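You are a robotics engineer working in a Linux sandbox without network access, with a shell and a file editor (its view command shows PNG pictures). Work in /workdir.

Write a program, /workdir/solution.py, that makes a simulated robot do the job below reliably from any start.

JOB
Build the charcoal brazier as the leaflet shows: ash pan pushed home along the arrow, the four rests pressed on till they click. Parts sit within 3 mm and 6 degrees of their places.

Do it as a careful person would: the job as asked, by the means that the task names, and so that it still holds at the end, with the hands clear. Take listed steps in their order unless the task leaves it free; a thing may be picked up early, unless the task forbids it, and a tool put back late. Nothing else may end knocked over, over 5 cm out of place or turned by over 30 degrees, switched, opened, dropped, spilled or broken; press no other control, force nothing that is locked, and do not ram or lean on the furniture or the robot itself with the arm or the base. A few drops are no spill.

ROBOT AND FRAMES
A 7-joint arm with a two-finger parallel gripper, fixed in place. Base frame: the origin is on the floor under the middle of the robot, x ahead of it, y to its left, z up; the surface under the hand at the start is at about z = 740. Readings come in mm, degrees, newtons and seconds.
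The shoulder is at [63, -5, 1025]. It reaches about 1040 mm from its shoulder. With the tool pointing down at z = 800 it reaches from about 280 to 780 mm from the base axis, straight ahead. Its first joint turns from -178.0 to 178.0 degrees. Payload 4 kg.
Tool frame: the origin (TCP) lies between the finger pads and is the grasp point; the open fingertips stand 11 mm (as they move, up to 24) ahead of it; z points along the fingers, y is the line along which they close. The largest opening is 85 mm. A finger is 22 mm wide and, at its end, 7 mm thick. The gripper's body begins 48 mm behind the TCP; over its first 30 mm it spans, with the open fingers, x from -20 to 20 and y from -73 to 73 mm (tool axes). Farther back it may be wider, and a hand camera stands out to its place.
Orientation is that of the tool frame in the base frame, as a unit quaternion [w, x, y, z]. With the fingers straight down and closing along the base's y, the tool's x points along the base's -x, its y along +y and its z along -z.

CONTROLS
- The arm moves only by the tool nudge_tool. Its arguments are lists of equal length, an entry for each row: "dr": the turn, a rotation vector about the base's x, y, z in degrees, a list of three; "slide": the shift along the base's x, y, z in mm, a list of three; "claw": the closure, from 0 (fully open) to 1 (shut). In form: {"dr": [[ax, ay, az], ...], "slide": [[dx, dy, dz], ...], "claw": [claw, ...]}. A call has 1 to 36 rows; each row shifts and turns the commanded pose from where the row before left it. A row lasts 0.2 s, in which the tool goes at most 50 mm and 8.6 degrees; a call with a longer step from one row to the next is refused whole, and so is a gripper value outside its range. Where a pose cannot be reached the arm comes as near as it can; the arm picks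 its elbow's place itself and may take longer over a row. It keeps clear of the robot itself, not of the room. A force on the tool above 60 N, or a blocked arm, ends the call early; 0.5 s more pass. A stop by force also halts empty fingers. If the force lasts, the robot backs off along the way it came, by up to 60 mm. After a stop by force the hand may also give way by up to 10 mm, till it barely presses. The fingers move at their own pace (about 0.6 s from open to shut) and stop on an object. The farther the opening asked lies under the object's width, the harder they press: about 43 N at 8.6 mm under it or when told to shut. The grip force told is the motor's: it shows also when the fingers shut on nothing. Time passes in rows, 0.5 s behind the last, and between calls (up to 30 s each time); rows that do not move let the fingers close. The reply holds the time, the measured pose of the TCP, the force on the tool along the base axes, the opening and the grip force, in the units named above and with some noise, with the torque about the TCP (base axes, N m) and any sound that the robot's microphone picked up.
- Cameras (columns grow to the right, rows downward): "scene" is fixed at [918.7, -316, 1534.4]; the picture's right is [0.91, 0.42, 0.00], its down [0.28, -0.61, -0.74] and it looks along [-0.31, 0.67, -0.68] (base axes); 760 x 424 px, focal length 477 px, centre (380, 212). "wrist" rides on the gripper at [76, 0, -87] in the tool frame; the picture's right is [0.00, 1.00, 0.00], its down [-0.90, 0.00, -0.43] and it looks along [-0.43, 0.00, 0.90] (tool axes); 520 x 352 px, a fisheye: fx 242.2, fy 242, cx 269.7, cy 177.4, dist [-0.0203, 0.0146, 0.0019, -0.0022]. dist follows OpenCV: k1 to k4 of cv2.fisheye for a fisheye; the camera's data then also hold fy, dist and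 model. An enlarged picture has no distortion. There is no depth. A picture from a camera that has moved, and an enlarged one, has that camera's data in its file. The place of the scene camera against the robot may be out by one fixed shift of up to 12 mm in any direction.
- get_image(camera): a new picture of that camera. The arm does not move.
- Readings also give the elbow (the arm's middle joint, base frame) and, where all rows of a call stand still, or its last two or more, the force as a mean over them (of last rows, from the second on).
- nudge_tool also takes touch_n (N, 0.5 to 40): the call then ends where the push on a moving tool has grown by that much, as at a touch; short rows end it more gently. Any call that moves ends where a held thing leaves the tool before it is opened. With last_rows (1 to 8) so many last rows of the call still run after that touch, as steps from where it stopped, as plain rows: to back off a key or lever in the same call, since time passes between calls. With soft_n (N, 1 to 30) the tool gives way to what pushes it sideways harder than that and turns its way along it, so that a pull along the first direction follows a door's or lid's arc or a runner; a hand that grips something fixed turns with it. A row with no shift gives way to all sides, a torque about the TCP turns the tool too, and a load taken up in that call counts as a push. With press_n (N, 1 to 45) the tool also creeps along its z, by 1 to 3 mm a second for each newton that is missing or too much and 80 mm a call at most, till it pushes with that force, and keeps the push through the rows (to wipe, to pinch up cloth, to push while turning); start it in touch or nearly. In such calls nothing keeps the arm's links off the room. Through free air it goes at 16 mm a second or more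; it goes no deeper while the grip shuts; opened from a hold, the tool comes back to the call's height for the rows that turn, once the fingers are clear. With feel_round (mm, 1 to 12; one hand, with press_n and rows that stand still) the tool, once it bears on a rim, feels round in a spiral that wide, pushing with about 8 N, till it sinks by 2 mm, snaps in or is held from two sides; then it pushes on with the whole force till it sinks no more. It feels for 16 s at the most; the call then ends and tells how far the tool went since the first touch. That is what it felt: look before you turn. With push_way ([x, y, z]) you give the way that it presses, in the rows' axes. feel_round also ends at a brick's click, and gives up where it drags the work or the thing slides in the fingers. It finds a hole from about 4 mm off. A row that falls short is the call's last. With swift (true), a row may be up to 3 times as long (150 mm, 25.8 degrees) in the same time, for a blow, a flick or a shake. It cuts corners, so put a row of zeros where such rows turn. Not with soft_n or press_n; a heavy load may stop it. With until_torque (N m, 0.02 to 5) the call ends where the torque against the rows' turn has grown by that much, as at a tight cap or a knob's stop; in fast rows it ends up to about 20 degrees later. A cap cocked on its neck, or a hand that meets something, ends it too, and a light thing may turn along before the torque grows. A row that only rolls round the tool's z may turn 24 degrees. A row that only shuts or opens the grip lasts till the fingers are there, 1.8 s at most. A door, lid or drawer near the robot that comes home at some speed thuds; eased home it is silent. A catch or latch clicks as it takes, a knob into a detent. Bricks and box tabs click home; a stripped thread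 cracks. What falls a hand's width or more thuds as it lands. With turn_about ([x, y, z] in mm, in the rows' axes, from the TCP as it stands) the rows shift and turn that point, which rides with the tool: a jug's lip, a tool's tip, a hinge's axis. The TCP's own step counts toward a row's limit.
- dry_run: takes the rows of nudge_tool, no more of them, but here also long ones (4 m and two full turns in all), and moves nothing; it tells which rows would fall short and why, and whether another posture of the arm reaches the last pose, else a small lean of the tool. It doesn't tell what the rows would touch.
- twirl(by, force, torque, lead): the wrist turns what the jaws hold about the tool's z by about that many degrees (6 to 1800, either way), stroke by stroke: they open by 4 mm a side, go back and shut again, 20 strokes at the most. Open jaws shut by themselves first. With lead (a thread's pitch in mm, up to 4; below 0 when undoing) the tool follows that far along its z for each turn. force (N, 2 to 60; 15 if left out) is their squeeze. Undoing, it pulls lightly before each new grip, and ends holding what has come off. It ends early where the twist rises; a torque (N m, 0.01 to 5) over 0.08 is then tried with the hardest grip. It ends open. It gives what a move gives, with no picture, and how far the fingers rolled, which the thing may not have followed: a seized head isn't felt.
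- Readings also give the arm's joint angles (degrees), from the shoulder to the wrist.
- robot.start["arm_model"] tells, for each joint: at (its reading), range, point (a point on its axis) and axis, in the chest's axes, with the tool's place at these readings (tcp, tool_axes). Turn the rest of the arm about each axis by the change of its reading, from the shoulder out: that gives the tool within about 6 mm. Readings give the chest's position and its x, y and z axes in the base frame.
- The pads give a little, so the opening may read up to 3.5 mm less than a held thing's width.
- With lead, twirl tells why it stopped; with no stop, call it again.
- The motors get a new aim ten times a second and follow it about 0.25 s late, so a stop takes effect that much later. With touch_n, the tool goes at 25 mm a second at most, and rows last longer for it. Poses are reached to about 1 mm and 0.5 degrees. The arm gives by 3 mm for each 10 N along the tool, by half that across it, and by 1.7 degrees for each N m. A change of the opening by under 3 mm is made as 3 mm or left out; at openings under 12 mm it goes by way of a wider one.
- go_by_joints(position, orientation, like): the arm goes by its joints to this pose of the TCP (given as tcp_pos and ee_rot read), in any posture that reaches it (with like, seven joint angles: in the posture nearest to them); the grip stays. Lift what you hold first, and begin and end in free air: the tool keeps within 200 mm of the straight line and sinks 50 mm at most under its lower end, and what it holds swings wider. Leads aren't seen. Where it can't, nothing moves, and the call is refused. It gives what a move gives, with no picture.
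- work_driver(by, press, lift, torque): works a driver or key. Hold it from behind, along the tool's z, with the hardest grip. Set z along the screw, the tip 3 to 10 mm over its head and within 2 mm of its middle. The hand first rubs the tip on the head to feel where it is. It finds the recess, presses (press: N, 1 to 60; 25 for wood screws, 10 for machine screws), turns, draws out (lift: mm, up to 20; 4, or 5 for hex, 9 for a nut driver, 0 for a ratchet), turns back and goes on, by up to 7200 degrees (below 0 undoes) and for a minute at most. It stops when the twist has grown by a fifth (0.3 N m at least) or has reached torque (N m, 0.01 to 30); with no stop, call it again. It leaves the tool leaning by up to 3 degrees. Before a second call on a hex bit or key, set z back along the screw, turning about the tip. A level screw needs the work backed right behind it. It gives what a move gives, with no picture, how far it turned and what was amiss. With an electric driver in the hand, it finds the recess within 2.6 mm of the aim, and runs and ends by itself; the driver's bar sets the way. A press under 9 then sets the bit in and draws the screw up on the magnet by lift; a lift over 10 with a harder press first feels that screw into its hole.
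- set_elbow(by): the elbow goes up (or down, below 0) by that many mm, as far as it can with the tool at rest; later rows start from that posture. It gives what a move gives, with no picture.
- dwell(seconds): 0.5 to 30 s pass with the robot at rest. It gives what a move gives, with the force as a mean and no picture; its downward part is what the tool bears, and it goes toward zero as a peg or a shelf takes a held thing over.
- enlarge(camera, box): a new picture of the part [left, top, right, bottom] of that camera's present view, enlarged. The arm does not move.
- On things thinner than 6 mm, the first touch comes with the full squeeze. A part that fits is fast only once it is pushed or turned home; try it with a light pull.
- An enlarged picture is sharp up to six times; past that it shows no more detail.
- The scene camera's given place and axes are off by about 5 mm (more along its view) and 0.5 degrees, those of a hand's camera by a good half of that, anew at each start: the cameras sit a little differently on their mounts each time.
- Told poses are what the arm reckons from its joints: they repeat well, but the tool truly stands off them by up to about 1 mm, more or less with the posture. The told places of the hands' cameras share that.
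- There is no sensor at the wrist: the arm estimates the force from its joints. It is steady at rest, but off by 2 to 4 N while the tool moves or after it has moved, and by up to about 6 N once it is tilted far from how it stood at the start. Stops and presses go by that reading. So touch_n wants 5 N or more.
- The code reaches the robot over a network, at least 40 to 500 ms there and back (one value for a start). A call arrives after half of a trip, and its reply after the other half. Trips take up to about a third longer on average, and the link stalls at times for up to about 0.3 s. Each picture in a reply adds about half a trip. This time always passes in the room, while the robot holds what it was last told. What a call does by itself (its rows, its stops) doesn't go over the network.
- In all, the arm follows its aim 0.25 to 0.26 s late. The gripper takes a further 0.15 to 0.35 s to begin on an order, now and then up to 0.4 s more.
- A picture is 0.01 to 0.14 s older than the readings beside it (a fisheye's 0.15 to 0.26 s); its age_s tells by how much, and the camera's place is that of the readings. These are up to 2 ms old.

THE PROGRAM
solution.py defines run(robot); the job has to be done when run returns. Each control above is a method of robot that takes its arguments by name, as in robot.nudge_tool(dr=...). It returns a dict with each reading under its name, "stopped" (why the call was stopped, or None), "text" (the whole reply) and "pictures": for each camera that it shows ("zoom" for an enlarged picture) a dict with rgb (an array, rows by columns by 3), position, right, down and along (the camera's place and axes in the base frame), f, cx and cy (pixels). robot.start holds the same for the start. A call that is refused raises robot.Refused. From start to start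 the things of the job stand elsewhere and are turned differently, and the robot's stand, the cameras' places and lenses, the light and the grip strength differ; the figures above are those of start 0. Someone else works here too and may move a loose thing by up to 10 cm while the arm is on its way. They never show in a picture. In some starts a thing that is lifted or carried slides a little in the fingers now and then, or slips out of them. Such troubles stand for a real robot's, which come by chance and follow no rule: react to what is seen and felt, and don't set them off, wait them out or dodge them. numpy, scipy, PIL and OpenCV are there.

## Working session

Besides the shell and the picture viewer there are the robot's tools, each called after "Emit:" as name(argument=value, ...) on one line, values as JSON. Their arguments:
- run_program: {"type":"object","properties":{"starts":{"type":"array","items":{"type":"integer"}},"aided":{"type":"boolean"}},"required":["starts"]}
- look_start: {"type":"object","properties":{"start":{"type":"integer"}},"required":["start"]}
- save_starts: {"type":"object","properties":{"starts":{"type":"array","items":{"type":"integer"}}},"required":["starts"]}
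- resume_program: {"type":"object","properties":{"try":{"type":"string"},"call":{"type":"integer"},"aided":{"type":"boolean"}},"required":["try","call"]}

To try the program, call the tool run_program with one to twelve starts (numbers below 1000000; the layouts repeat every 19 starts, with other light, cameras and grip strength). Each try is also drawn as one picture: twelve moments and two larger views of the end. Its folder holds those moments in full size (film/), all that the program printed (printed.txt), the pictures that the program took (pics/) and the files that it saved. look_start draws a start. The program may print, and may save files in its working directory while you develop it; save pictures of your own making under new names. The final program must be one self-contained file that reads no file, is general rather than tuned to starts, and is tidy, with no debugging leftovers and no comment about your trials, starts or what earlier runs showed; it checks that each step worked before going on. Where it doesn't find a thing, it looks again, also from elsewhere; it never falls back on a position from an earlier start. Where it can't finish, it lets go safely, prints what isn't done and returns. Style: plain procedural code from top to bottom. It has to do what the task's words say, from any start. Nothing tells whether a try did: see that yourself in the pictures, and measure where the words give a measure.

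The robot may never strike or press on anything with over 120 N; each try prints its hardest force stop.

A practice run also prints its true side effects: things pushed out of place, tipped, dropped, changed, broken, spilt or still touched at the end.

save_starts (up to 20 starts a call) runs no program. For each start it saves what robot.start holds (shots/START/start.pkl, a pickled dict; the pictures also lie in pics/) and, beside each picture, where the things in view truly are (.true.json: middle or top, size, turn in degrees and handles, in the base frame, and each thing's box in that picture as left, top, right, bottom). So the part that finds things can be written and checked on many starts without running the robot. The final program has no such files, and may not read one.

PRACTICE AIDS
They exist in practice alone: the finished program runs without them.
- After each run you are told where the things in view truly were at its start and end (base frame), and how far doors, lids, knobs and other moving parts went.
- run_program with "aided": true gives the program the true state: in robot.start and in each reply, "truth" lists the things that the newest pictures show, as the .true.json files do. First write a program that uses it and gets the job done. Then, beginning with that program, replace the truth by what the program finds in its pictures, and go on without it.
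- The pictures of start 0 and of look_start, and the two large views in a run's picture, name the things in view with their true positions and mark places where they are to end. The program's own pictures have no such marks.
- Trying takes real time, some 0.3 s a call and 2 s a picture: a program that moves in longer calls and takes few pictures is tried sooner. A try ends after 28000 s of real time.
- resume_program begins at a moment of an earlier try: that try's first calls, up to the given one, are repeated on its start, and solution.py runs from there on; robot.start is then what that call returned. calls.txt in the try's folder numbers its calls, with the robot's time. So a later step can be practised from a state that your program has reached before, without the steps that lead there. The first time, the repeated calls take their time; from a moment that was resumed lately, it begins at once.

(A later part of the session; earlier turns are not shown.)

```bash
cd /workdir; cat dev/p3_*.py dev/p4_*.py
```

```text
# ---------------------------------------------------------------- pictures

def mount_of(shot, tool):
    """The camera's pose in the tool's axes, as it is told."""
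    u, _, v = np.linalg.svd(np.column_stack([shot["right"], shot["down"], shot["along"]]))
    return inv(tool) @ from_axes(shot["position"], *(u @ v).T)


def fisheye(points, tool):
    """Where points lie in the hand camera's own picture."""
    q = put(inv(tool @ S.mount), points)
    r = np.hypot(q[:, 0], q[:, 1]) + 1e-9
    a = np.minimum(np.arctan2(r, q[:, 2]), 1.5)
    a = a * np.polyval([*S.lens["dist"][::-1], 1], a * a)
    return q[:, :2] * (a / r)[:, None] * (S.lens["f"], S.lens["fy"]) + (S.lens["cx"], S.lens["cy"])


def picture(points):
    """An enlarged picture of the hand camera that takes in the points as far as it can."""
    note(S.robot.dwell(seconds=0.5))
    uv = fisheye(points, S.tool)
    first = np.array([60, 0])
    last = np.array(S.lens["rgb"].shape[1::-1]) - first
    low = np.clip(np.minimum(uv.min(0) - 8, uv.mean(0) - 100), first, last - 200)
    high = np.clip(uv.max(0) + 8, low + 200, last)
    return view_of(S.robot.enlarge(camera="wrist", box=[int(v) for v in (*low, *high)])["pictures"]["zoom"])


def view_of(shot):
    rgb = shot["rgb"].astype(np.float32)
    view = SimpleNamespace(tool=S.tool, f=shot["f"], centre=np.array([shot["cx"], shot["cy"]]),
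                           size=np.array(rgb.shape[1::-1]), hand=finger_shape(round(S.gap)),
                           tone=cv2.GaussianBlur(16 * np.sqrt(rgb + 4), (0, 0), 0.6), colours=colours(rgb))
    covered = np.zeros(rgb.shape[:2], np.uint8)
    for corners in view.hand.hulls:
        uv, depth = project(view, put(S.tool, corners))
        cv2.fillConvexPoly(covered, cv2.convexHull(uv[depth > 1].astype(np.int32)), 1)
    view.free = 1 - cv2.dilate(covered, np.ones((9, 9))).astype(np.float32)
    return view


def colours(rgb):
    """How well each pixel fits each colour, from -1 to 1. Brightness is judged against the table's wood."""
    r, g, b = np.moveaxis(cv2.GaussianBlur(rgb, (0, 0), 0.7), 2, 0)
    warmth, hue = (r - b) / (r + 20), (g - b) / np.maximum(r - b, 10)
    wooden = ramp(warmth, 0.28, 0.4) * ramp(hue, 0.15, 0.3)
    table = wooden > 0.9
    light = (r + g) / (np.median((r + g)[table]) if table.sum() > 2000 else 380)
    fits = {"wood": wooden * ramp(light, 0.5, 0.75), "dark": ramp(light, 0.7, 0.5),
            "pale": ramp(warmth, 0.25, 0.12) * ramp(light, 0.55, 0.75),
            "red": ramp(warmth, 0.3, 0.42) * ramp(hue, 0.36, 0.22),
            "yellow": 0.5 + ramp(warmth, 0.15, 0.35) * (ramp(hue, 0.25, 0.85) - 0.5)}
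    return {name: (2 * share - 1).astype(np.float32) for name, share in fits.items()}


def camera(view):
    return view.tool @ S.mount


def project(view, points):
    q = put(inv(camera(view)), points)
    return q[..., :2] / np.maximum(q[..., 2:], 1) * view.f + view.centre, q[..., 2]


def sample(image, uv):
    uv = uv.astype(np.float32)
    return cv2.remap(image, uv[..., 0], uv[..., 1], cv2.INTER_LINEAR)


# ---------------------------------------------------------------- finding a thing on the table

def top_view(views, centre, half):
    """A part of the table as seen from straight above.

    Its layer(z, what) maps, at the height z, a colour or the strength of edges that run at some angle.
    """
    low, high = np.subtract(centre, half), np.add(centre, half)
    x, y = np.meshgrid(np.arange(low[0], high[0], GRID), np.arange(low[1], high[1], GRID))

    @lru_cache(None)
    def level(z):
        points = np.dstack([x, y, 0 * x + TABLE + z])
        sums, total = 0, 1e-6
        for view in views:
            uv, depth = project(view, points)
            eye = camera(view)[:3, 3]
            seen = cv2.erode(sample(view.free, uv) * (depth > 1), np.ones((3, 3))) > 0.99
            weight = (seen * ((eye[2] - TABLE) ** 2 / ((points - eye) ** 2).sum(2)) ** 3).astype(np.float32)
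            tone = sample(cv2.GaussianBlur(view.tone, (0, 0), 0.3 * GRID * view.f / (eye[2] - TABLE)), uv)
            gx, gy = cv2.Sobel(tone, -1, 1, 0, ksize=1), cv2.Sobel(tone, -1, 0, 1, ksize=1)
            xx, yy, xy = (cv2.GaussianBlur((a * b).sum(2), (0, 0), 0.6) for a, b in ((gx, gx), (gy, gy), (gx, gy)))
            layers = [(yy - xx) / (xx + yy + 900), -2 * xy / (xx + yy + 900)]
            sums = sums + weight * np.array(layers + [sample(image, uv) for image in view.colours.values()])
            total = total + weight
        return dict(zip(["cos", "sin", *views[0].colours], sums / (total + 0.003)))

    @lru_cache(None)
    def layer(z, what):
        if isinstance(what, str):
            return level(z)[what]
        cos, sin = heading(2 * what)[:2].astype(np.float32)
        return level(z)["cos"] * cos + level(z)["sin"] * sin

    return SimpleNamespace(layer=layer, low=low, size=x.shape)


def search(kind, m, top):
    """The poses on the table at which a shape matches a top view, the best first, each with its score."""
    level = (abs(m.ways[:, 2]) < 0.1) & (m.radii == 0) & ~hidden(m.points, np.array([0, 0, 500]), m.solids)
    keep = np.flatnonzero(level)[::max(1, level.sum() // 110)]
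    marks = [(p, bearing(way), 1 / len(keep)) for p, way in zip(m.points[keep], m.ways[keep])]
    marks += [(p, colour, weight / len(points)) for colour, weight, points in m.paints for p in points]
    radius = max(np.hypot(*p[:2]) for p, _, _ in marks)
    pad = int(radius / GRID) + 2
    rows, columns = top.size
    best = np.full((rows - 2 * pad, columns - 2 * pad), -9, np.float32)
    yaws = np.zeros_like(best)
    for yaw in np.linspace(0, PERIOD[kind], int(np.radians(PERIOD[kind]) * radius / 9) + 1, endpoint=False):
        score = np.zeros_like(best)
        cells = pad + np.rint(put(flat(0, 0, 0, yaw), [p for p, _, _ in marks]) / GRID).astype(int)
        for (p, what, weight), (u, v, _) in zip(marks, cells):
            image = top.layer(6 * round(p[2] / 6), what if isinstance(what, str) else 15 * round((what + yaw) / 15) % 180)
            cv2.scaleAdd(image[v:v + len(best), u:u + best.shape[1]], weight, score, score)
        yaws[score > best] = yaw
        best = np.maximum(best, score)
    peaks = np.argwhere(best == cv2.dilate(best, np.ones((9, 9))))
    peaks = sorted(peaks, key=lambda cell: -best[tuple(cell)])[:30]
    return [(float(best[v, u]), flat(*(top.low + GRID * (pad + np.array([u, v]))), TABLE, yaws[v, u])) for v, u in peaks]


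# ---------------------------------------------------------------- fitting a shape's edges to pictures

def edge_profiles(m, T, view, blinds, width):
    """For each visible edge point: its place, how its picture shifts as it moves, and the edges across it."""
    eye = camera(view)[:3, 3]
    ways = m.ways @ T[:3, :3].T
    points = put(T, m.points)
    points += m.radii[:, None] * unit(np.cross(ways, points - eye))
    uv, depth = project(view, points)
    keep = (depth > 15) & (uv > 4).all(1) & (uv < view.size - 5).all(1)
    keep &= np.linalg.norm(np.cross(ways, unit(points - eye)), axis=1) > 0.15
    for other, B in [(m, T), (view.hand, view.tool), *blinds]:
        keep[keep] = ~hidden(put(inv(B), points[keep]), put(inv(B), eye), other.solids)
    points, ways, uv = points[keep], ways[keep], uv[keep]
    offsets = np.arange(-width - 1, width + 1.1, 0.5)
    if not keep.any():
        return points, points, np.zeros((0, len(offsets) - 4))
    tangent = unit(project(view, points + 0.1 * ways)[0] - uv)
    normal = tangent[:, ::-1] * (-1, 1)
    pull = np.column_stack([((project(view, points + 0.1 * d)[0] - uv) * normal).sum(1) * 10 for d in np.eye(3)])
    across = uv[:, None] + offsets[:, None] * normal[:, None]
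    tone = sum(cv2.remap(view.tone, *np.moveaxis(across + k * tangent[:, None], 2, 0).astype(np.float32),
                         cv2.INTER_LINEAR, borderMode=cv2.BORDER_REPLICATE) for k in (-1.5, 0, 1.5)) / 3
    return points, pull, np.linalg.norm(tone[:, 3:-1] - tone[:, 1:-3], axis=2)


def levers(points, pull, A):
    """How far edge points shift in their picture for shifts along, and turns about, the axes of A."""
    return np.hstack([pull @ A[:3, :3], np.radians(np.cross(points - A[:3, 3], pull) @ A[:3, :3])])


def best_overlay(J, profiles, spread):
    """The change of pose that lays most edge points on edges, by a narrowing random search."""
    random = np.random.default_rng(0)
    strength = (profiles / (profiles + 15)).astype(np.float32)
    strength -= cv2.blur(strength, (15, 1))
    count, middle = len(J), (profiles.shape[1] - 1) / 2
    mean, cover = np.zeros(len(spread)), np.diag(spread ** 2)
    for blur in (3, 2.5, 2, 1.5, 1, 1, 0.7):
        tries = random.multivariate_normal(mean, cover, 1200)
        cells = np.clip(np.rint(2 * tries @ J.T + middle), 0, 2 * middle).astype(int)
        score = cv2.GaussianBlur(strength, (13, 1), blur)[np.arange(count), cells].mean(1)
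        elite = tries[np.argsort(-score + 0.002 * ((tries / spread) ** 2).sum(1))[:30]]
        mean, cover = elite[:8].mean(0), 1.5 * np.cov(elite.T) + np.diag((0.01 * spread) ** 2)
    return mean


def nearest_edges(profiles):
    """Offset of the sharpest edge near the middle of each profile, and how much it counts."""
    offsets = (np.arange(profiles.shape[1]) - (profiles.shape[1] - 1) / 2) / 2
    a, b, c = profiles[:, :-2], profiles[:, 1:-1], profiles[:, 2:]
    peak = (b > a) & (b >= c) & (b > 3.5)
    k = np.argmax(peak * np.minimum(b, 30) * np.exp(-0.25 * offsets[1:-1] ** 2), axis=1)
    a, b, c, peak = (v[np.arange(len(k)), k] for v in (a, b, c, peak))
    return offsets[k + 1] + peak * 0.25 * (a - c) / np.minimum(a - 2 * b + c, -1e-6), peak * np.minimum(b / 15, 1)


def fit(m, T, views, spread, axes=None, blinds=(), trim=None):
    """The pose near T at which a shape's edges lie on those of the pictures, and the share of them that do.

    spread tells how far the pose may be off along and about the axes of a pose (its own, if none is given).
    With a spread for trim, the camera's place on the hand is corrected too.
    """
    axes = T if axes is None else axes
    spread = np.maximum(np.r_[spread, np.zeros(6) if trim is None else trim], 1e-3)
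    total = np.zeros(12)
    scale = max(view.f / np.linalg.norm(camera(view)[:3, 3] - put(T, m.points.mean(0))) for view in views)
    for width in (int(np.clip(2.5 * scale * spread[:3].max(), 20, 60)), 3, 3, 3):
        seen = [edge_profiles(m, T, view, blinds, width) for view in views]
        J = np.vstack([np.hstack([levers(points, pull, axes), -levers(points, pull, camera(view))])
                       for view, (points, pull, _) in zip(views, seen)])
        profiles = np.vstack([profile for _, _, profile in seen])
        if len(J) < 8:
            return T, 0.0
        if width > 3:
            step = best_overlay(J[::1 + len(J) // 500], profiles[::1 + len(J) // 500], spread)
        else:
            offsets, weights = nearest_edges(profiles)
            step = np.zeros(12)
            for _ in range(5):
                trust = weights / (1 + (offsets - J @ step) ** 2 / 1.5) ** 2 * min(1, 150 / len(J))
                step = np.linalg.solve(J.T @ (J * trust[:, None]) + np.diag(spread ** -2),
                                       J.T @ (trust * offsets) - total / spread ** 2)
        total += step
        T = axes @ pose(step[:3], step[3:6]) @ inv(axes) @ T
        if trim is not None:
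            S.mount = S.mount @ pose(step[6:9], step[9:])
    return T, float(np.mean(weights * (abs(offsets - J @ step) < 1.0)))


# ---------------------------------------------------------------- what the arm can reach, and what is in its way

def polar(T):
    """Azimuth and radius round the arm's base, height, the hand's twist against the azimuth, and its lean."""
    out = T[:3, 3] - SHOULDER
    upright = T @ np.diag([1.0, -1.0, -1.0, 1.0])
    yaw = yaw_of(upright)
    lean = turn_of(flat(0, 0, 0, -yaw) @ upright)
    return np.array([bearing(out), np.hypot(*out[:2]), T[2, 3], wrap(yaw - bearing(out)), *lean[:2]])


def unpolar(v):
    p = SHOULDER + v[1] * heading(v[0])
    return flat(p[0], p[1], v[2], v[0] + v[3]) @ pose(turn=(v[4], v[5], 0)) @ np.diag([1.0, -1.0, -1.0, 1.0])


def wrist_of(T):
    return T[..., :3, 3] - WRIST * T[..., :3, 2] - SHOULDER


def stretch(T):
    """How far the wrist is from the shoulder at tool poses; infinite where the arm can't take a pose.

    Poses at which the upper arm would lean back count as such: the shoulder flips over there.
    """
    x, y, z = np.moveaxis(wrist_of(T), -1, 0)
    out, span = np.hypot(x, y), np.sqrt(x * x + y * y + z * z)
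    upper, fore = (np.arctan2(z, out) + side * np.arccos(np.clip((span ** 2 + a * a - b * b) / (2 * span * a), -1, 1))
                   for side, a, b in ((1, UPPER_ARM, FOREARM), (-1, FOREARM, UPPER_ARM)))
    straight = (x * T[..., 0, 2] + y * T[..., 1, 2]) / out * np.cos(fore) + T[..., 2, 2] * np.sin(fore)
    off_base = np.linalg.norm(T[..., :2, 3] - SHOULDER[:2], axis=-1)
    return np.where((258 < span) & (span < REACH) & (upper < 1.52) & (off_base > 225) & (straight > -0.4), span, np.inf)


def strain(tools):
    """How awkward rows of tool poses are; infinite if one is out of reach or twists the wrist too far."""
    tools = np.asarray(tools)
    twist = abs(wrap(bearing(tools[..., :3, 1]) + 90 - bearing(wrist_of(tools)))).max(-1)
    return np.maximum(0, stretch(tools).max(-1) - 680) / 20 + np.where(twist < 155, (twist / 130) ** 4, np.inf)


def others(*left_out):
    return [t for t in S.things if t is not S.held and t not in left_out]


def in_the_way(m, poses, things, margin):
    """The things that a shape comes too near at any of the poses."""
    return [t for t in things if any(touching(m, T, SHAPES[t.kind], t.pose, margin) for T in poses)]


def burden():
    """The hand and what it holds, as shapes with their poses in the tool's axes."""
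    return [(hand_shape(round(S.gap)), np.eye(4))] + ([(SHAPES[S.held.kind], S.grip)] if S.held else [])


def headroom():
    """The height at which things are carried over all else but the leaflet."""
    return max([put(t.pose, SHAPES[t.kind].bounds)[:, 2].max() for t in others() if t.kind != "leaflet"] + [TABLE + 126]) + 20


def overhead(T):
    lowest = min(put(T @ G, m.skin)[:, 2].min() for m, G in burden())
    return raised(T, max(0, headroom() - lowest))


def tucked(T):
    """The nearest pose, further in or out, that is within reach and clear of the leaflet."""
    outward = heading(bearing(T[:3, 3] - SHOULDER))
    tall = [t for t in S.things if t.kind == "leaflet"]
    for d in sorted(range(-400, 250, 8), key=abs):
        U = shifted(T, d * outward)
        if stretch(U) < np.inf and not any(in_the_way(m, [U @ G], tall, 12) for m, G in burden()):
            return U
    return T


# ---------------------------------------------------------------- moving the arm

def note(reply):
    """Takes in the readings of a reply."""
    w, x, y, z = reply["ee_rot"]
    S.reply = reply
    S.tool = pose(reply["tcp_pos"], Rotation.from_quat([x, y, z, w]).as_rotvec(degrees=True))
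    S.gap = reply["finger_gap"]
    S.clicked = S.clicked or "snap" in str(reply.get("heard"))
    if S.held and S.gap < S.width - min(3, S.width / 2):
        thing, S.held, T = S.held, None, S.tool @ S.grip
        if thing.state != "racked":
            thing.pose, thing.state, thing.lost = flat(*T[:2, 3], TABLE, yaw_of(T)), "loose", True
        raise Trouble(f"the {thing.kind} has left the fingers")


def between(A, B, t):
    T = pose(turn=t * turn_of(B @ inv(A))) @ A
    T[:3, 3] = A[:3, 3] + t * (B[:3, 3] - A[:3, 3])
    return T


def follow(path, speed=200.0, **options):
    """Moves the tool through the poses of path, easing in and out. Tells why it was stopped, if it was."""
    path = [S.tool] + list(path)
    steps = [apart(A, B) for A, B in zip(path, path[1:])]
    clock = np.r_[0, np.cumsum([max(d / speed, a / 40, 1e-6) for d, a in steps])] / ROW_TIME
    calls = int(np.ceil(clock[-1] / 29))
    span = clock[-1] / calls
    easing = [0.3, 0.65] if speed > 60 and span > 2 else []
    pace = np.array(easing + [1.0] * int(np.ceil(span - 2 * sum(easing))) + easing[::-1])
    for call in range(calls):
        last, slide, dr = S.tool, [], []
        for t in span * (call + np.cumsum(pace) / pace.sum()):
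            k = min(np.searchsorted(clock, t) - 1, len(steps) - 1)
            T = between(path[k], path[k + 1], (t - clock[k]) / (clock[k + 1] - clock[k]))
            d, w = T[:3, 3] - last[:3, 3], turn_of(T @ inv(last))
            share = 1 / max(1, np.linalg.norm(d) / 49, np.linalg.norm(w) / 8.4)
            slide.append((d * share).tolist())
            dr.append((w * share).tolist())
            last = between(last, T, share)
        note(S.robot.nudge_tool(dr=dr, slide=slide, claw=[S.claw] * len(dr), **options))
        if S.reply["stopped"]:
            break
    return S.reply["stopped"]


def move(path, speed=200.0):
    stopped = follow(path, speed)
    if stopped:
        raise Trouble(f"a move was stopped: {stopped}")


def way_left(T):
    """The shift that brings the held part, or else the TCP, to where it is at a pose of the tool.

    It is given in whole mm, since the arm goes by those.
    """
    point = S.grip[:3, 3] if S.held else np.zeros(3)
    return np.rint(put(T, point) - put(S.tool, point))


def aim(T):
    """Takes out what is left of the way to a pose."""
    if apart(S.tool, T)[1] > 0.7:
        move([T], 60)
    if way_left(T).any():
        move([shifted(S.tool, way_left(T))], 60)
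    if np.linalg.norm(way_left(T)) > 3 or apart(S.tool, T)[1] > 2:
        raise Trouble("a pose was not reached")


def rise():
    """Goes straight up till the hand and what it holds are above the things on the table."""
    height = overhead(S.tool)[2, 3] - S.tool[2, 3]
    if height > 3:
        move([tucked(raised(S.tool, h)) for h in np.linspace(0, height, int(height / 25) + 2)[1:]], 150)


def travel(goal):
    """Takes the hand up, round the arm's base and down to a pose."""
    rise()
    top = overhead(goal)
    a, b = polar(S.tool), polar(top)
    wrist = S.reply["joint angles"][6]
    a[3] = wrist + wrap(a[3] - wrist)
    count = int(abs((b - a) / (5, 40, 40, 10, 10, 10)).max()) + 2
    move([tucked(overhead(unpolar(a + (b - a) * t))) for t in np.linspace(0, 1, count)[1:]], 230)
    height = top[2, 3] - goal[2, 3]
    if height > 3 or apart(S.tool, goal)[0] > 6:
        move([tucked(raised(goal, h)) for h in np.linspace(height, 0, int(height / 25) + 2)[1:-1]] + [goal], 120)


def straighten():
    """Brings the elbow back into line when it has swung aside, so that the first joint doesn't run into its end."""
    az = bearing(wrist_of(S.tool))
    if abs(S.reply["joint angles"][0] - az) > 45:
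        twist = np.clip(polar(S.tool)[3], -140, 140)
        travel(tool_at(SHOULDER + 440 * heading(az) + (0, 0, 40), az + twist))
        note(S.robot.go_by_joints(position=S.reply["tcp_pos"], orientation=S.reply["ee_rot"], like=[az, 12, 0, 88, 0, 80, twist]))


def feel(goal, force=13.0, speed=25.0):
    """Shifts straight to a pose unless something is met, and tells how far short of it the tool has ended."""
    way = way_left(goal)
    end = shifted(S.tool, way)
    follow([end], speed, touch_n=force)
    return float((end[:3, 3] - S.tool[:3, 3]) @ unit(way))


def press(force, **options):
    still = [[0, 0, 0]] * 10
    note(S.robot.nudge_tool(dr=still, slide=still, claw=[S.claw] * 10, press_n=force, push_way=[0, 0, -1], **options))


def jaws(gap):
    S.claw = float(np.clip(1 - gap / 85, 0, 1))
    note(S.robot.nudge_tool(dr=[[0, 0, 0]], slide=[[0, 0, 0]], claw=[S.claw]))
```

```bash
cd /workdir; cat dev/p5_*.py dev/p6_*.py
```

```text
# ---------------------------------------------------------------- knowing where the things are
# A thing is "fixed", "racked" (a panel in the rack), "loose" on the table, "astray" on the brazier, or "built".

def add_thing(kind, T, state):
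    S.things.append(Thing(kind=kind, pose=T, state=state, site=None, stuck=False, lost=False, upset=False, tries=0))
    return S.things[-1]


def blinds(*left_out):
    held = [(SHAPES[S.held.kind], S.tool @ S.grip)] if S.held else []
    return held + [(SHAPES[t.kind], t.pose) for t in others(*left_out)]


def built():
    return [t for t in S.things if t.state == "built"]


def brazier():
    """The frame and all that is built on it, as one shape."""
    m = shape()
    add_shape(m, SHAPES["frame"], np.eye(4))
    for part in built():
        add_shape(m, SHAPES[part.kind], part.site)
    m.paints = [] if len(built()) > 4 else SHAPES["frame"].paints
    return m


def share_in_view(points, tool, covers):
    """The share of the points that the camera sees from a tool pose, past some shapes."""
    uv, eye = fisheye(points, tool), put(tool, S.mount[:3, 3])
    seen = (uv > (60, 0)).all(1) & (uv < np.array(S.lens["rgb"].shape[1::-1]) - (60, 0)).all(1)
    for m, T in [(finger_shape(round(S.gap)), tool), *covers]:
        seen[seen] = ~hidden(put(inv(T), points[seen]), put(inv(T), eye), m.solids)
    return seen.mean()


def look_from_above(p, radius, height, twist=None):
    """A picture of the table round p, taken with the fingers to one side of it."""
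    az = bearing(p - SHOULDER)
    twist = np.clip(S.reply["joint angles"][6], -110, 110) if twist is None else twist
    for back in [*sorted(range(-200, 700, 20), key=abs), 0]:
        T = pose(turn=-np.degrees(np.arctan2(back, height)) * heading(az + 90)) @ tool_at((0, 0, 0), az + twist, 10)
        T = shifted(T, (*p[:2], TABLE + height) - back * heading(az) - put(T, S.mount[:3, 3]))
        if stretch(T) < REACH - 10:
            break
    travel(tucked(overhead(T)))
    return picture(np.vstack([circle((*p[:2], z), radius) for z in (TABLE, TABLE + 60)]))


def survey(twist, shift=0):
    """Pictures of all of the table that the arm can reach."""
    azimuths = sorted(np.arange(-48, 81, 32) + shift, reverse=bool(polar(S.tool)[0] > 16))
    return [look_from_above(SHOULDER + 590 * heading(az), 380, 500, twist) for az in azimuths]


def find(kind, views, top, known, m=None, guess=None):
    """Where a kind of thing shows best in a top view, apart from the known things, and the share of its edges that do.

    The share is 0 if the thing doesn't show.
    """
    m = m or SHAPES[kind]
    covers = [(SHAPES[t.kind], t.pose) for t in known]
    results, scores = [(0, 0, None)], []
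    for score, T in search(kind, m, top):
        if len(scores) >= 4 or score < max([LEAST_SCORE[kind]] + [best - 0.3 for best in scores]):
            break
        foot = put(T, [(0, 0, -1), (0, 0, 2000)])
        if any(hidden(put(inv(B), foot[:1]), put(inv(B), foot[1]), other.solids)[0] for other, B in covers):
            continue
        scores.append(score)
        starts = [T @ flat(0, 0, 0, a) for a in (range(0, 360, 20) if kind == "toppled rest" else (0,))]
        starts += [guess] if guess is not None and np.linalg.norm((T - guess)[:2, 3]) < 8 else []
        for start in starts:
            turn = {"rest": 0, "toppled rest": 9}.get(kind, 3)
            T, share = fit(m, start, views, (2.5, 2.5, 0, 0, 0, turn), blinds=covers)
            results.append((score + 2 * share, share, T))
    _, share, T = max(results, key=lambda result: result[0])
    return T, share * (share > LEAST_SHARE[kind])


def calibrate(frame_pose):
    """Finds how the camera really sits on the hand, from three looks at the frame. Gives the frame's pose."""
    side = np.sign(S.reply["joint angles"][6]) or 1
    views = [look_from_above(frame_pose[:3, 3], 140, height, twist * side)
             for twist, height in ((115, 300), (0, 350), (-115, 300))]
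    T, share = find("frame", views, top_view(views, frame_pose[:2, 3], 270), [])
    if not share:
        raise Trouble("the frame is not where it was seen")
    S.mount = mount_of(S.lens, S.home)
    T, _ = fit(SHAPES["frame"], T, views, (3, 3, 0, 0, 0, 2), trim=(3.5, 3.5, 3.5, 0.3, 0.3, 0.3))
    T, share = fit(SHAPES["frame"], T, views, (1, 1, 0, 0, 0, 0.5), trim=(1, 1, 1, 0.2, 0.2, 0.2))
    if share < 0.55:
        raise Trouble("the looks at the frame don't agree")
    return T


def add_rack(T, views):
    """Adds the rack and its four panels, of which the reddest is the front."""
    S.rack = add_thing("rack", T, "fixed")
    redness = []
    for slot in SLOTS:
        points = put(T @ slot, box(range(-60, 61, 10), (0,), (70, 82)))
        redness.append(sum(sample(view.colours["red"] + 1, project(view, points[None])[0]).sum() for view in views))
    for k, slot in enumerate(SLOTS):
        add_thing("front" if k == np.argmax(redness) else "wall", T @ slot, "racked").site = slot


def take_stock():
    """Looks over the table till the frame and all the other things are found."""
    side = np.sign(S.reply["joint angles"][6]) or 1
    missing = ["bowl", "griddle", "pan", "rack", "grate", "rest", "rest", "rest", "rest", "leaflet"]
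    for twist, shift in ((90 * side, 0), (-90 * side, 16), (0, -16)):
        straighten()
        views = survey(twist, shift)
        if not S.frame:
            T, share = find("frame", views, top_view(views, *WHOLE_TABLE), [])
            try:
                S.frame = share and add_thing("frame", calibrate(T), "loose")
            except Trouble:
                continue
        top = top_view(views, *WHOLE_TABLE)
        for kind in missing[:] if S.frame else []:
            T, share = find(kind, views, top, S.things, rack_shape(True) if kind == "rack" else None)
            if share:
                missing.remove(kind)
                add_rack(T, views) if kind == "rack" else add_thing(kind, T, "fixed" if kind == "leaflet" else "loose")
        if S.frame and set(missing) <= {"leaflet"}:
            S.table = ConvexHull(np.vstack([footprint(t.kind, t.pose) for t in S.things])).equations
            return
    raise Trouble("not found: " + ", ".join(missing if S.frame else ["frame"]))


def footprint(kind, T):
    skin = SHAPES[kind].skin
    return put(T, skin[skin[:, 2] < 1])[:, :2]


def set_pose(thing, T):
    """Notes a thing's pose; the parts on the frame and the panels in the rack go with it."""
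    change, thing.pose = T @ inv(thing.pose), T
    for t in S.things:
        if (thing is S.frame and t.state in ("built", "astray")) or (thing is S.rack and t.state == "racked"):
            t.pose = change @ t.pose


def whole(thing):
    """A thing's shape, and the things that it is made of."""
    return (brazier(), [thing, *built()]) if thing is S.frame else (SHAPES[thing.kind], [thing])


def confirm(thing, view):
    """Corrects a thing's pose by a picture. Tells whether it is still about there."""
    thing = S.rack if thing.state == "racked" else thing
    m, members = whole(thing)
    spread = (3, 3, 3, 3, 3, 3) if thing.state == "astray" else (3, 3, 0, 0, 0, 2 * bool(PERIOD[thing.kind]))
    T, share = fit(m, thing.pose, [view], spread, blinds=blinds(*members))
    if share > LEAST_SHARE[thing.kind] + 0.1:
        set_pose(thing, T)
    return share > LEAST_SHARE[thing.kind] + 0.1


def spot(thing, views, area):
    """Searches pictures for a thing on the table; a rest that was upset may have toppled. Tells whether it was found."""
    m, members = whole(thing)
    top = top_view(views, *area)
    forms = {kind: SHAPES[kind] for kind in RESTS} if thing.kind in RESTS and thing.upset else {thing.kind: m}
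    results = [(*find(kind, views, top, others(*members), m, thing.pose), kind) for kind, m in forms.items()]
    T, share, kind = max(results, key=lambda result: result[1])
    if share:
        thing.kind, thing.state = kind, "loose"
        set_pose(thing, flat(*T[:3, 3], yaw_of(thing.pose) + wrap(yaw_of(T) - yaw_of(thing.pose), PERIOD[kind] or 1e-6)))
    return share > 0


def surroundings(thing, radius):
    return thing.pose[:2, 3], radius + 40 + np.linalg.norm(SHAPES[thing.kind].bounds[:, :2], axis=1).max()


def seek(thing):
    """Looks for a thing that is not where it was: near there from two sides, then all over the table."""
    for twist in (None, -100 * (np.sign(S.reply["joint angles"][6]) or 1)):
        if spot(thing, [look_from_above(thing.pose[:3, 3], 240, 420, twist)], surroundings(thing, 170)):
            return
    if not spot(thing, survey(90, 8), WHOLE_TABLE):
        raise Trouble(f"the {thing.kind} is not to be found")


def review(p, *needed):
    """Looks at the table round p, and brings what is known of the loose things there up to date."""
    view = look_from_above(p, 230, 380)
    lost = []
    for t in others():
        if t.state == "loose" and np.linalg.norm((t.pose[:3, 3] - p)[:2]) < 260:
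            shown = share_in_view(put(t.pose, SHAPES[t.kind].points[::5]), S.tool, blinds(*whole(t)[1]))
            if (shown > 0.75 or t in needed) and not confirm(t, view):
                lost.append(t)
    for t in lost:
        if not spot(t, [view], surroundings(t, 130)):
            seek(t)


# ---------------------------------------------------------------- choosing grips and places

def way_to(kind, site, frame):
    """The poses through which a part comes to a site on the frame, from the last back to the first."""
    way = [frame @ P for P in PAN_WAY[::-1]] if kind == "pan" else [frame @ site]
    return way + [raised(way[-1], h) for h in (30, max(52, TABLE + 150 - way[-1][2, 3]))]


def alike(kind, site):
    """The turns of a site that give the same result."""
    return [site @ flat(0, 0, 0, a) for a in range(0, 360, PERIOD[kind] or 30)]


def skid(start, goal, grip):
    """How far the frame's far corner has to skid sideways when it is slid by a post.

    The frame follows its post like a trailer, and the fingers can twist it only a little.
    """
    D = inv(start) @ goal
    turn = np.radians(yaw_of(D))
    way = complex(*D[:2, 3]) * np.exp(-0.5j * turn) / np.sinc(turn / (2 * np.pi))
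    return abs((way / complex(*unit(grip.pose[:2, 3]))).imag - 94 * turn) + 10 * abs(turn)


def arc(start, goal, t):
    """The pose a share t along the even, level arc between two poses."""
    turn = np.radians(yaw_of(inv(start) @ goal)) + 1e-6
    way = complex(*(goal - start)[:2, 3]) * np.expm1(1j * turn * t) / np.expm1(1j * turn)
    return shifted(start @ flat(0, 0, 0, np.degrees(turn * t)), (way.real, way.imag, 0))


def best_plan(thing, start, ways, lifting=True):
    """The best grip to take a thing at start and bring it along one of the ways, with the loose things in its way."""
    grips = [grip for grip in GRIPS[thing.kind]
             if grip.lifts == lifting and (thing is not S.frame or skid(start, ways[0][0], grip) < 32)]
    holds = np.array([grip.pose for grip in grips]).reshape(-1, 1, 4, 4)
    takes = np.array([raised(start, h) for h in (0, 25, 50, 90)]) @ holds
    brings = np.array(ways) @ holds[:, None]
    swing = abs(wrap(bearing(brings[:, :, 0, :3, 1]) - bearing(takes[:, :1, :3, 1])))
    costs = (strain(takes) + [grip.cost for grip in grips])[:, None] + strain(brings) + swing / 400
    near = others(*whole(thing)[1])
    beside = [t for t in near if ways[0][0][2, 3] < TABLE + 1 or not (t is S.frame or t.state in ("built", "astray"))]

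    @lru_cache(None)
    def met_taking(g):
        return in_the_way(hand_shape(grips[g].opening), takes[g], near, 3.5)

    best = SimpleNamespace(cost=np.inf)
    for g, w in zip(*np.unravel_index(np.argsort(costs, axis=None), costs.shape)):
        if costs[g, w] >= best.cost:
            break
        if not all(map(is_light, met_taking(g))) or costs[g, w] + 6 * len(met_taking(g)) >= best.cost:
            continue
        hand = hand_shape(grips[g].opening)
        met = met_taking(g) + in_the_way(hand, brings[g, w], near, 3.5)
        met += in_the_way(SHAPES[thing.kind], ways[w], beside, 7 if lifting else 11)
        blockers = list(dict.fromkeys(met))
        cost = costs[g, w] + 6 * len(blockers)
        lowest = min(put(T, hand.skin)[:, 2].min() for T in (takes[g, 0], brings[g, w, 0]))
        if all(map(is_light, blockers)) and cost < best.cost and lowest > TABLE + 2:
            sweep = [(hand, [*takes[g], *brings[g, w]]), (SHAPES[thing.kind], ways[w])]
            best = SimpleNamespace(cost=cost, grip=grips[g], way=ways[w], blockers=blockers, sweep=sweep)
    return best if best.cost < np.inf else None


def is_light(thing):
    return thing.state == "loose" and thing is not S.frame and not thing.stuck


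def places_near(thing, turns):
    """Other poses on the table for a thing, the nearest first, each with the length of the move."""
    m, yaw = SHAPES[thing.kind], yaw_of(thing.pose)
    shifts = [np.zeros(3)] + [d * heading(a) for d in range(25, 400, 25) for a in range(0, 360, 15)]
    moves = [(np.linalg.norm(d) + abs(turn) * m.high[0] / 70, d, turn) for d in shifts for turn in turns]
    for length, d, turn in sorted(moves, key=lambda option: option[0])[1:]:
        T = flat(*(thing.pose[:2, 3] + d[:2]), TABLE, yaw + turn)
        if (footprint(thing.kind, T) @ S.table[:, :2].T + S.table[:, 2]).max() < 5:
            yield length, T


def plan_shift(thing, goal):
    """How to bring a thing to another place on the table: lifted if it can be, else slid."""
    distance, angle = apart(thing.pose, goal)
    slide = [arc(goal, thing.pose, t) for t in np.linspace(0, 1, int(distance / 30 + angle / 15) + 2)[:-1]]
    return (best_plan(thing, thing.pose, [[raised(goal, h) for h in (0, 30, 90)]])
            or best_plan(thing, thing.pose, [slide], lifting=False))


def plan_righting(rest, T):
    """How to stand up a rest that lies toppled at a pose."""
    stands = [flat(*T[:3, 3], yaw) @ inv(ON_ITS_SIDE) for yaw in ANY_WAY]
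    return best_plan(rest, T, [[raised(stand, h) for h in (0, 30, 90)] for stand in stands])


def plan_elsewhere(thing, suits):
    """How to bring a thing to the nearest free place that suits."""
    best = None
    for length, T in places_near(thing, (0, 45, -45, 90, -90) if PERIOD[thing.kind] else (0,)):
        if best and length > best.cost:
            break
        if not in_the_way(SHAPES[thing.kind], [T], others(thing), 25) and suits(T):
            plan = plan_shift(thing, T)
            if plan and (not best or length + 200 * len(plan.blockers) < best.cost):
                best, plan.cost = plan, length + 200 * len(plan.blockers)
    if not best:
        thing.stuck = True
        raise Trouble(f"there is no better place for the {thing.kind}")
    return best


def workable(frame):
    """Whether every part can be put on the frame at this pose, clear of the rack and the leaflet."""
    fixed = [t for t in others() if t.state in ("fixed", "racked")]
    if in_the_way(SHAPES["pan"], [frame @ P for P in PAN_WAY], fixed, 8):
        return False
    if not any(push_fits(push, frame, fixed) for push in PUSHES):
        return False
    for kind, site in STEPS:
        way = way_to(kind, site, frame)
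        grips = [grip for grip in GRIPS[kind] if grip.lifts and (grip.pose[1, 2] > 0.1 if kind == "pan" else grip.lean <= 24)]
        tools = np.array(way) @ np.array([grip.pose for grip in grips])[:, None]
        if all(in_the_way(hand_shape(grips[g].opening), tools[g], fixed, 6) for g in np.flatnonzero(strain(tools) < np.inf)):
            return False
    return True


def push_fits(push, frame, things):
    tools = [frame @ flat(0, y, z) @ push for y, z in ((-90, 80), (-90, 18), (-27, 18))]
    return strain(tools) < np.inf and not in_the_way(hand_shape(0), tools, things, 3.5)


def plan_frame():
    """How to slide the frame to the nearest pose at which it can be built on, with room for error."""
    best, m = None, SHAPES["frame"]
    fixed = [t for t in others() if t.state in ("fixed", "racked")]
    light = [t for t in others() if is_light(t) and t.kind != "pan"]
    for length, T in places_near(S.frame, range(-180, 180, 15)):
        if best and length > best.cost:
            break
        outward = 12 * heading(bearing(T[:3, 3] - SHOULDER))
        if in_the_way(m, [T], fixed, 25) or not all(workable(shifted(T, outward) @ flat(0, 0, 0, a)) for a in (-6, 6)):
            continue
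        plan = plan_shift(S.frame, T)
        if plan:
            pan_way = [T @ P for P in PAN_WAY]
            plan.blockers += [t for t in in_the_way(m, [T], light, 35) if t.kind in RESTS and t not in plan.blockers]
            later = in_the_way(SHAPES["pan"], pan_way, light, 10)
            plan.cost = length + sum(90 + 2 * SHAPES[t.kind].high[0] for t in plan.blockers + later)
            plan.sweep.append((SHAPES["pan"], pan_way))
            best = plan if not best or plan.cost < best.cost else best
    if not best:
        raise Trouble("there is no place where the frame can be built on")
    return best
```

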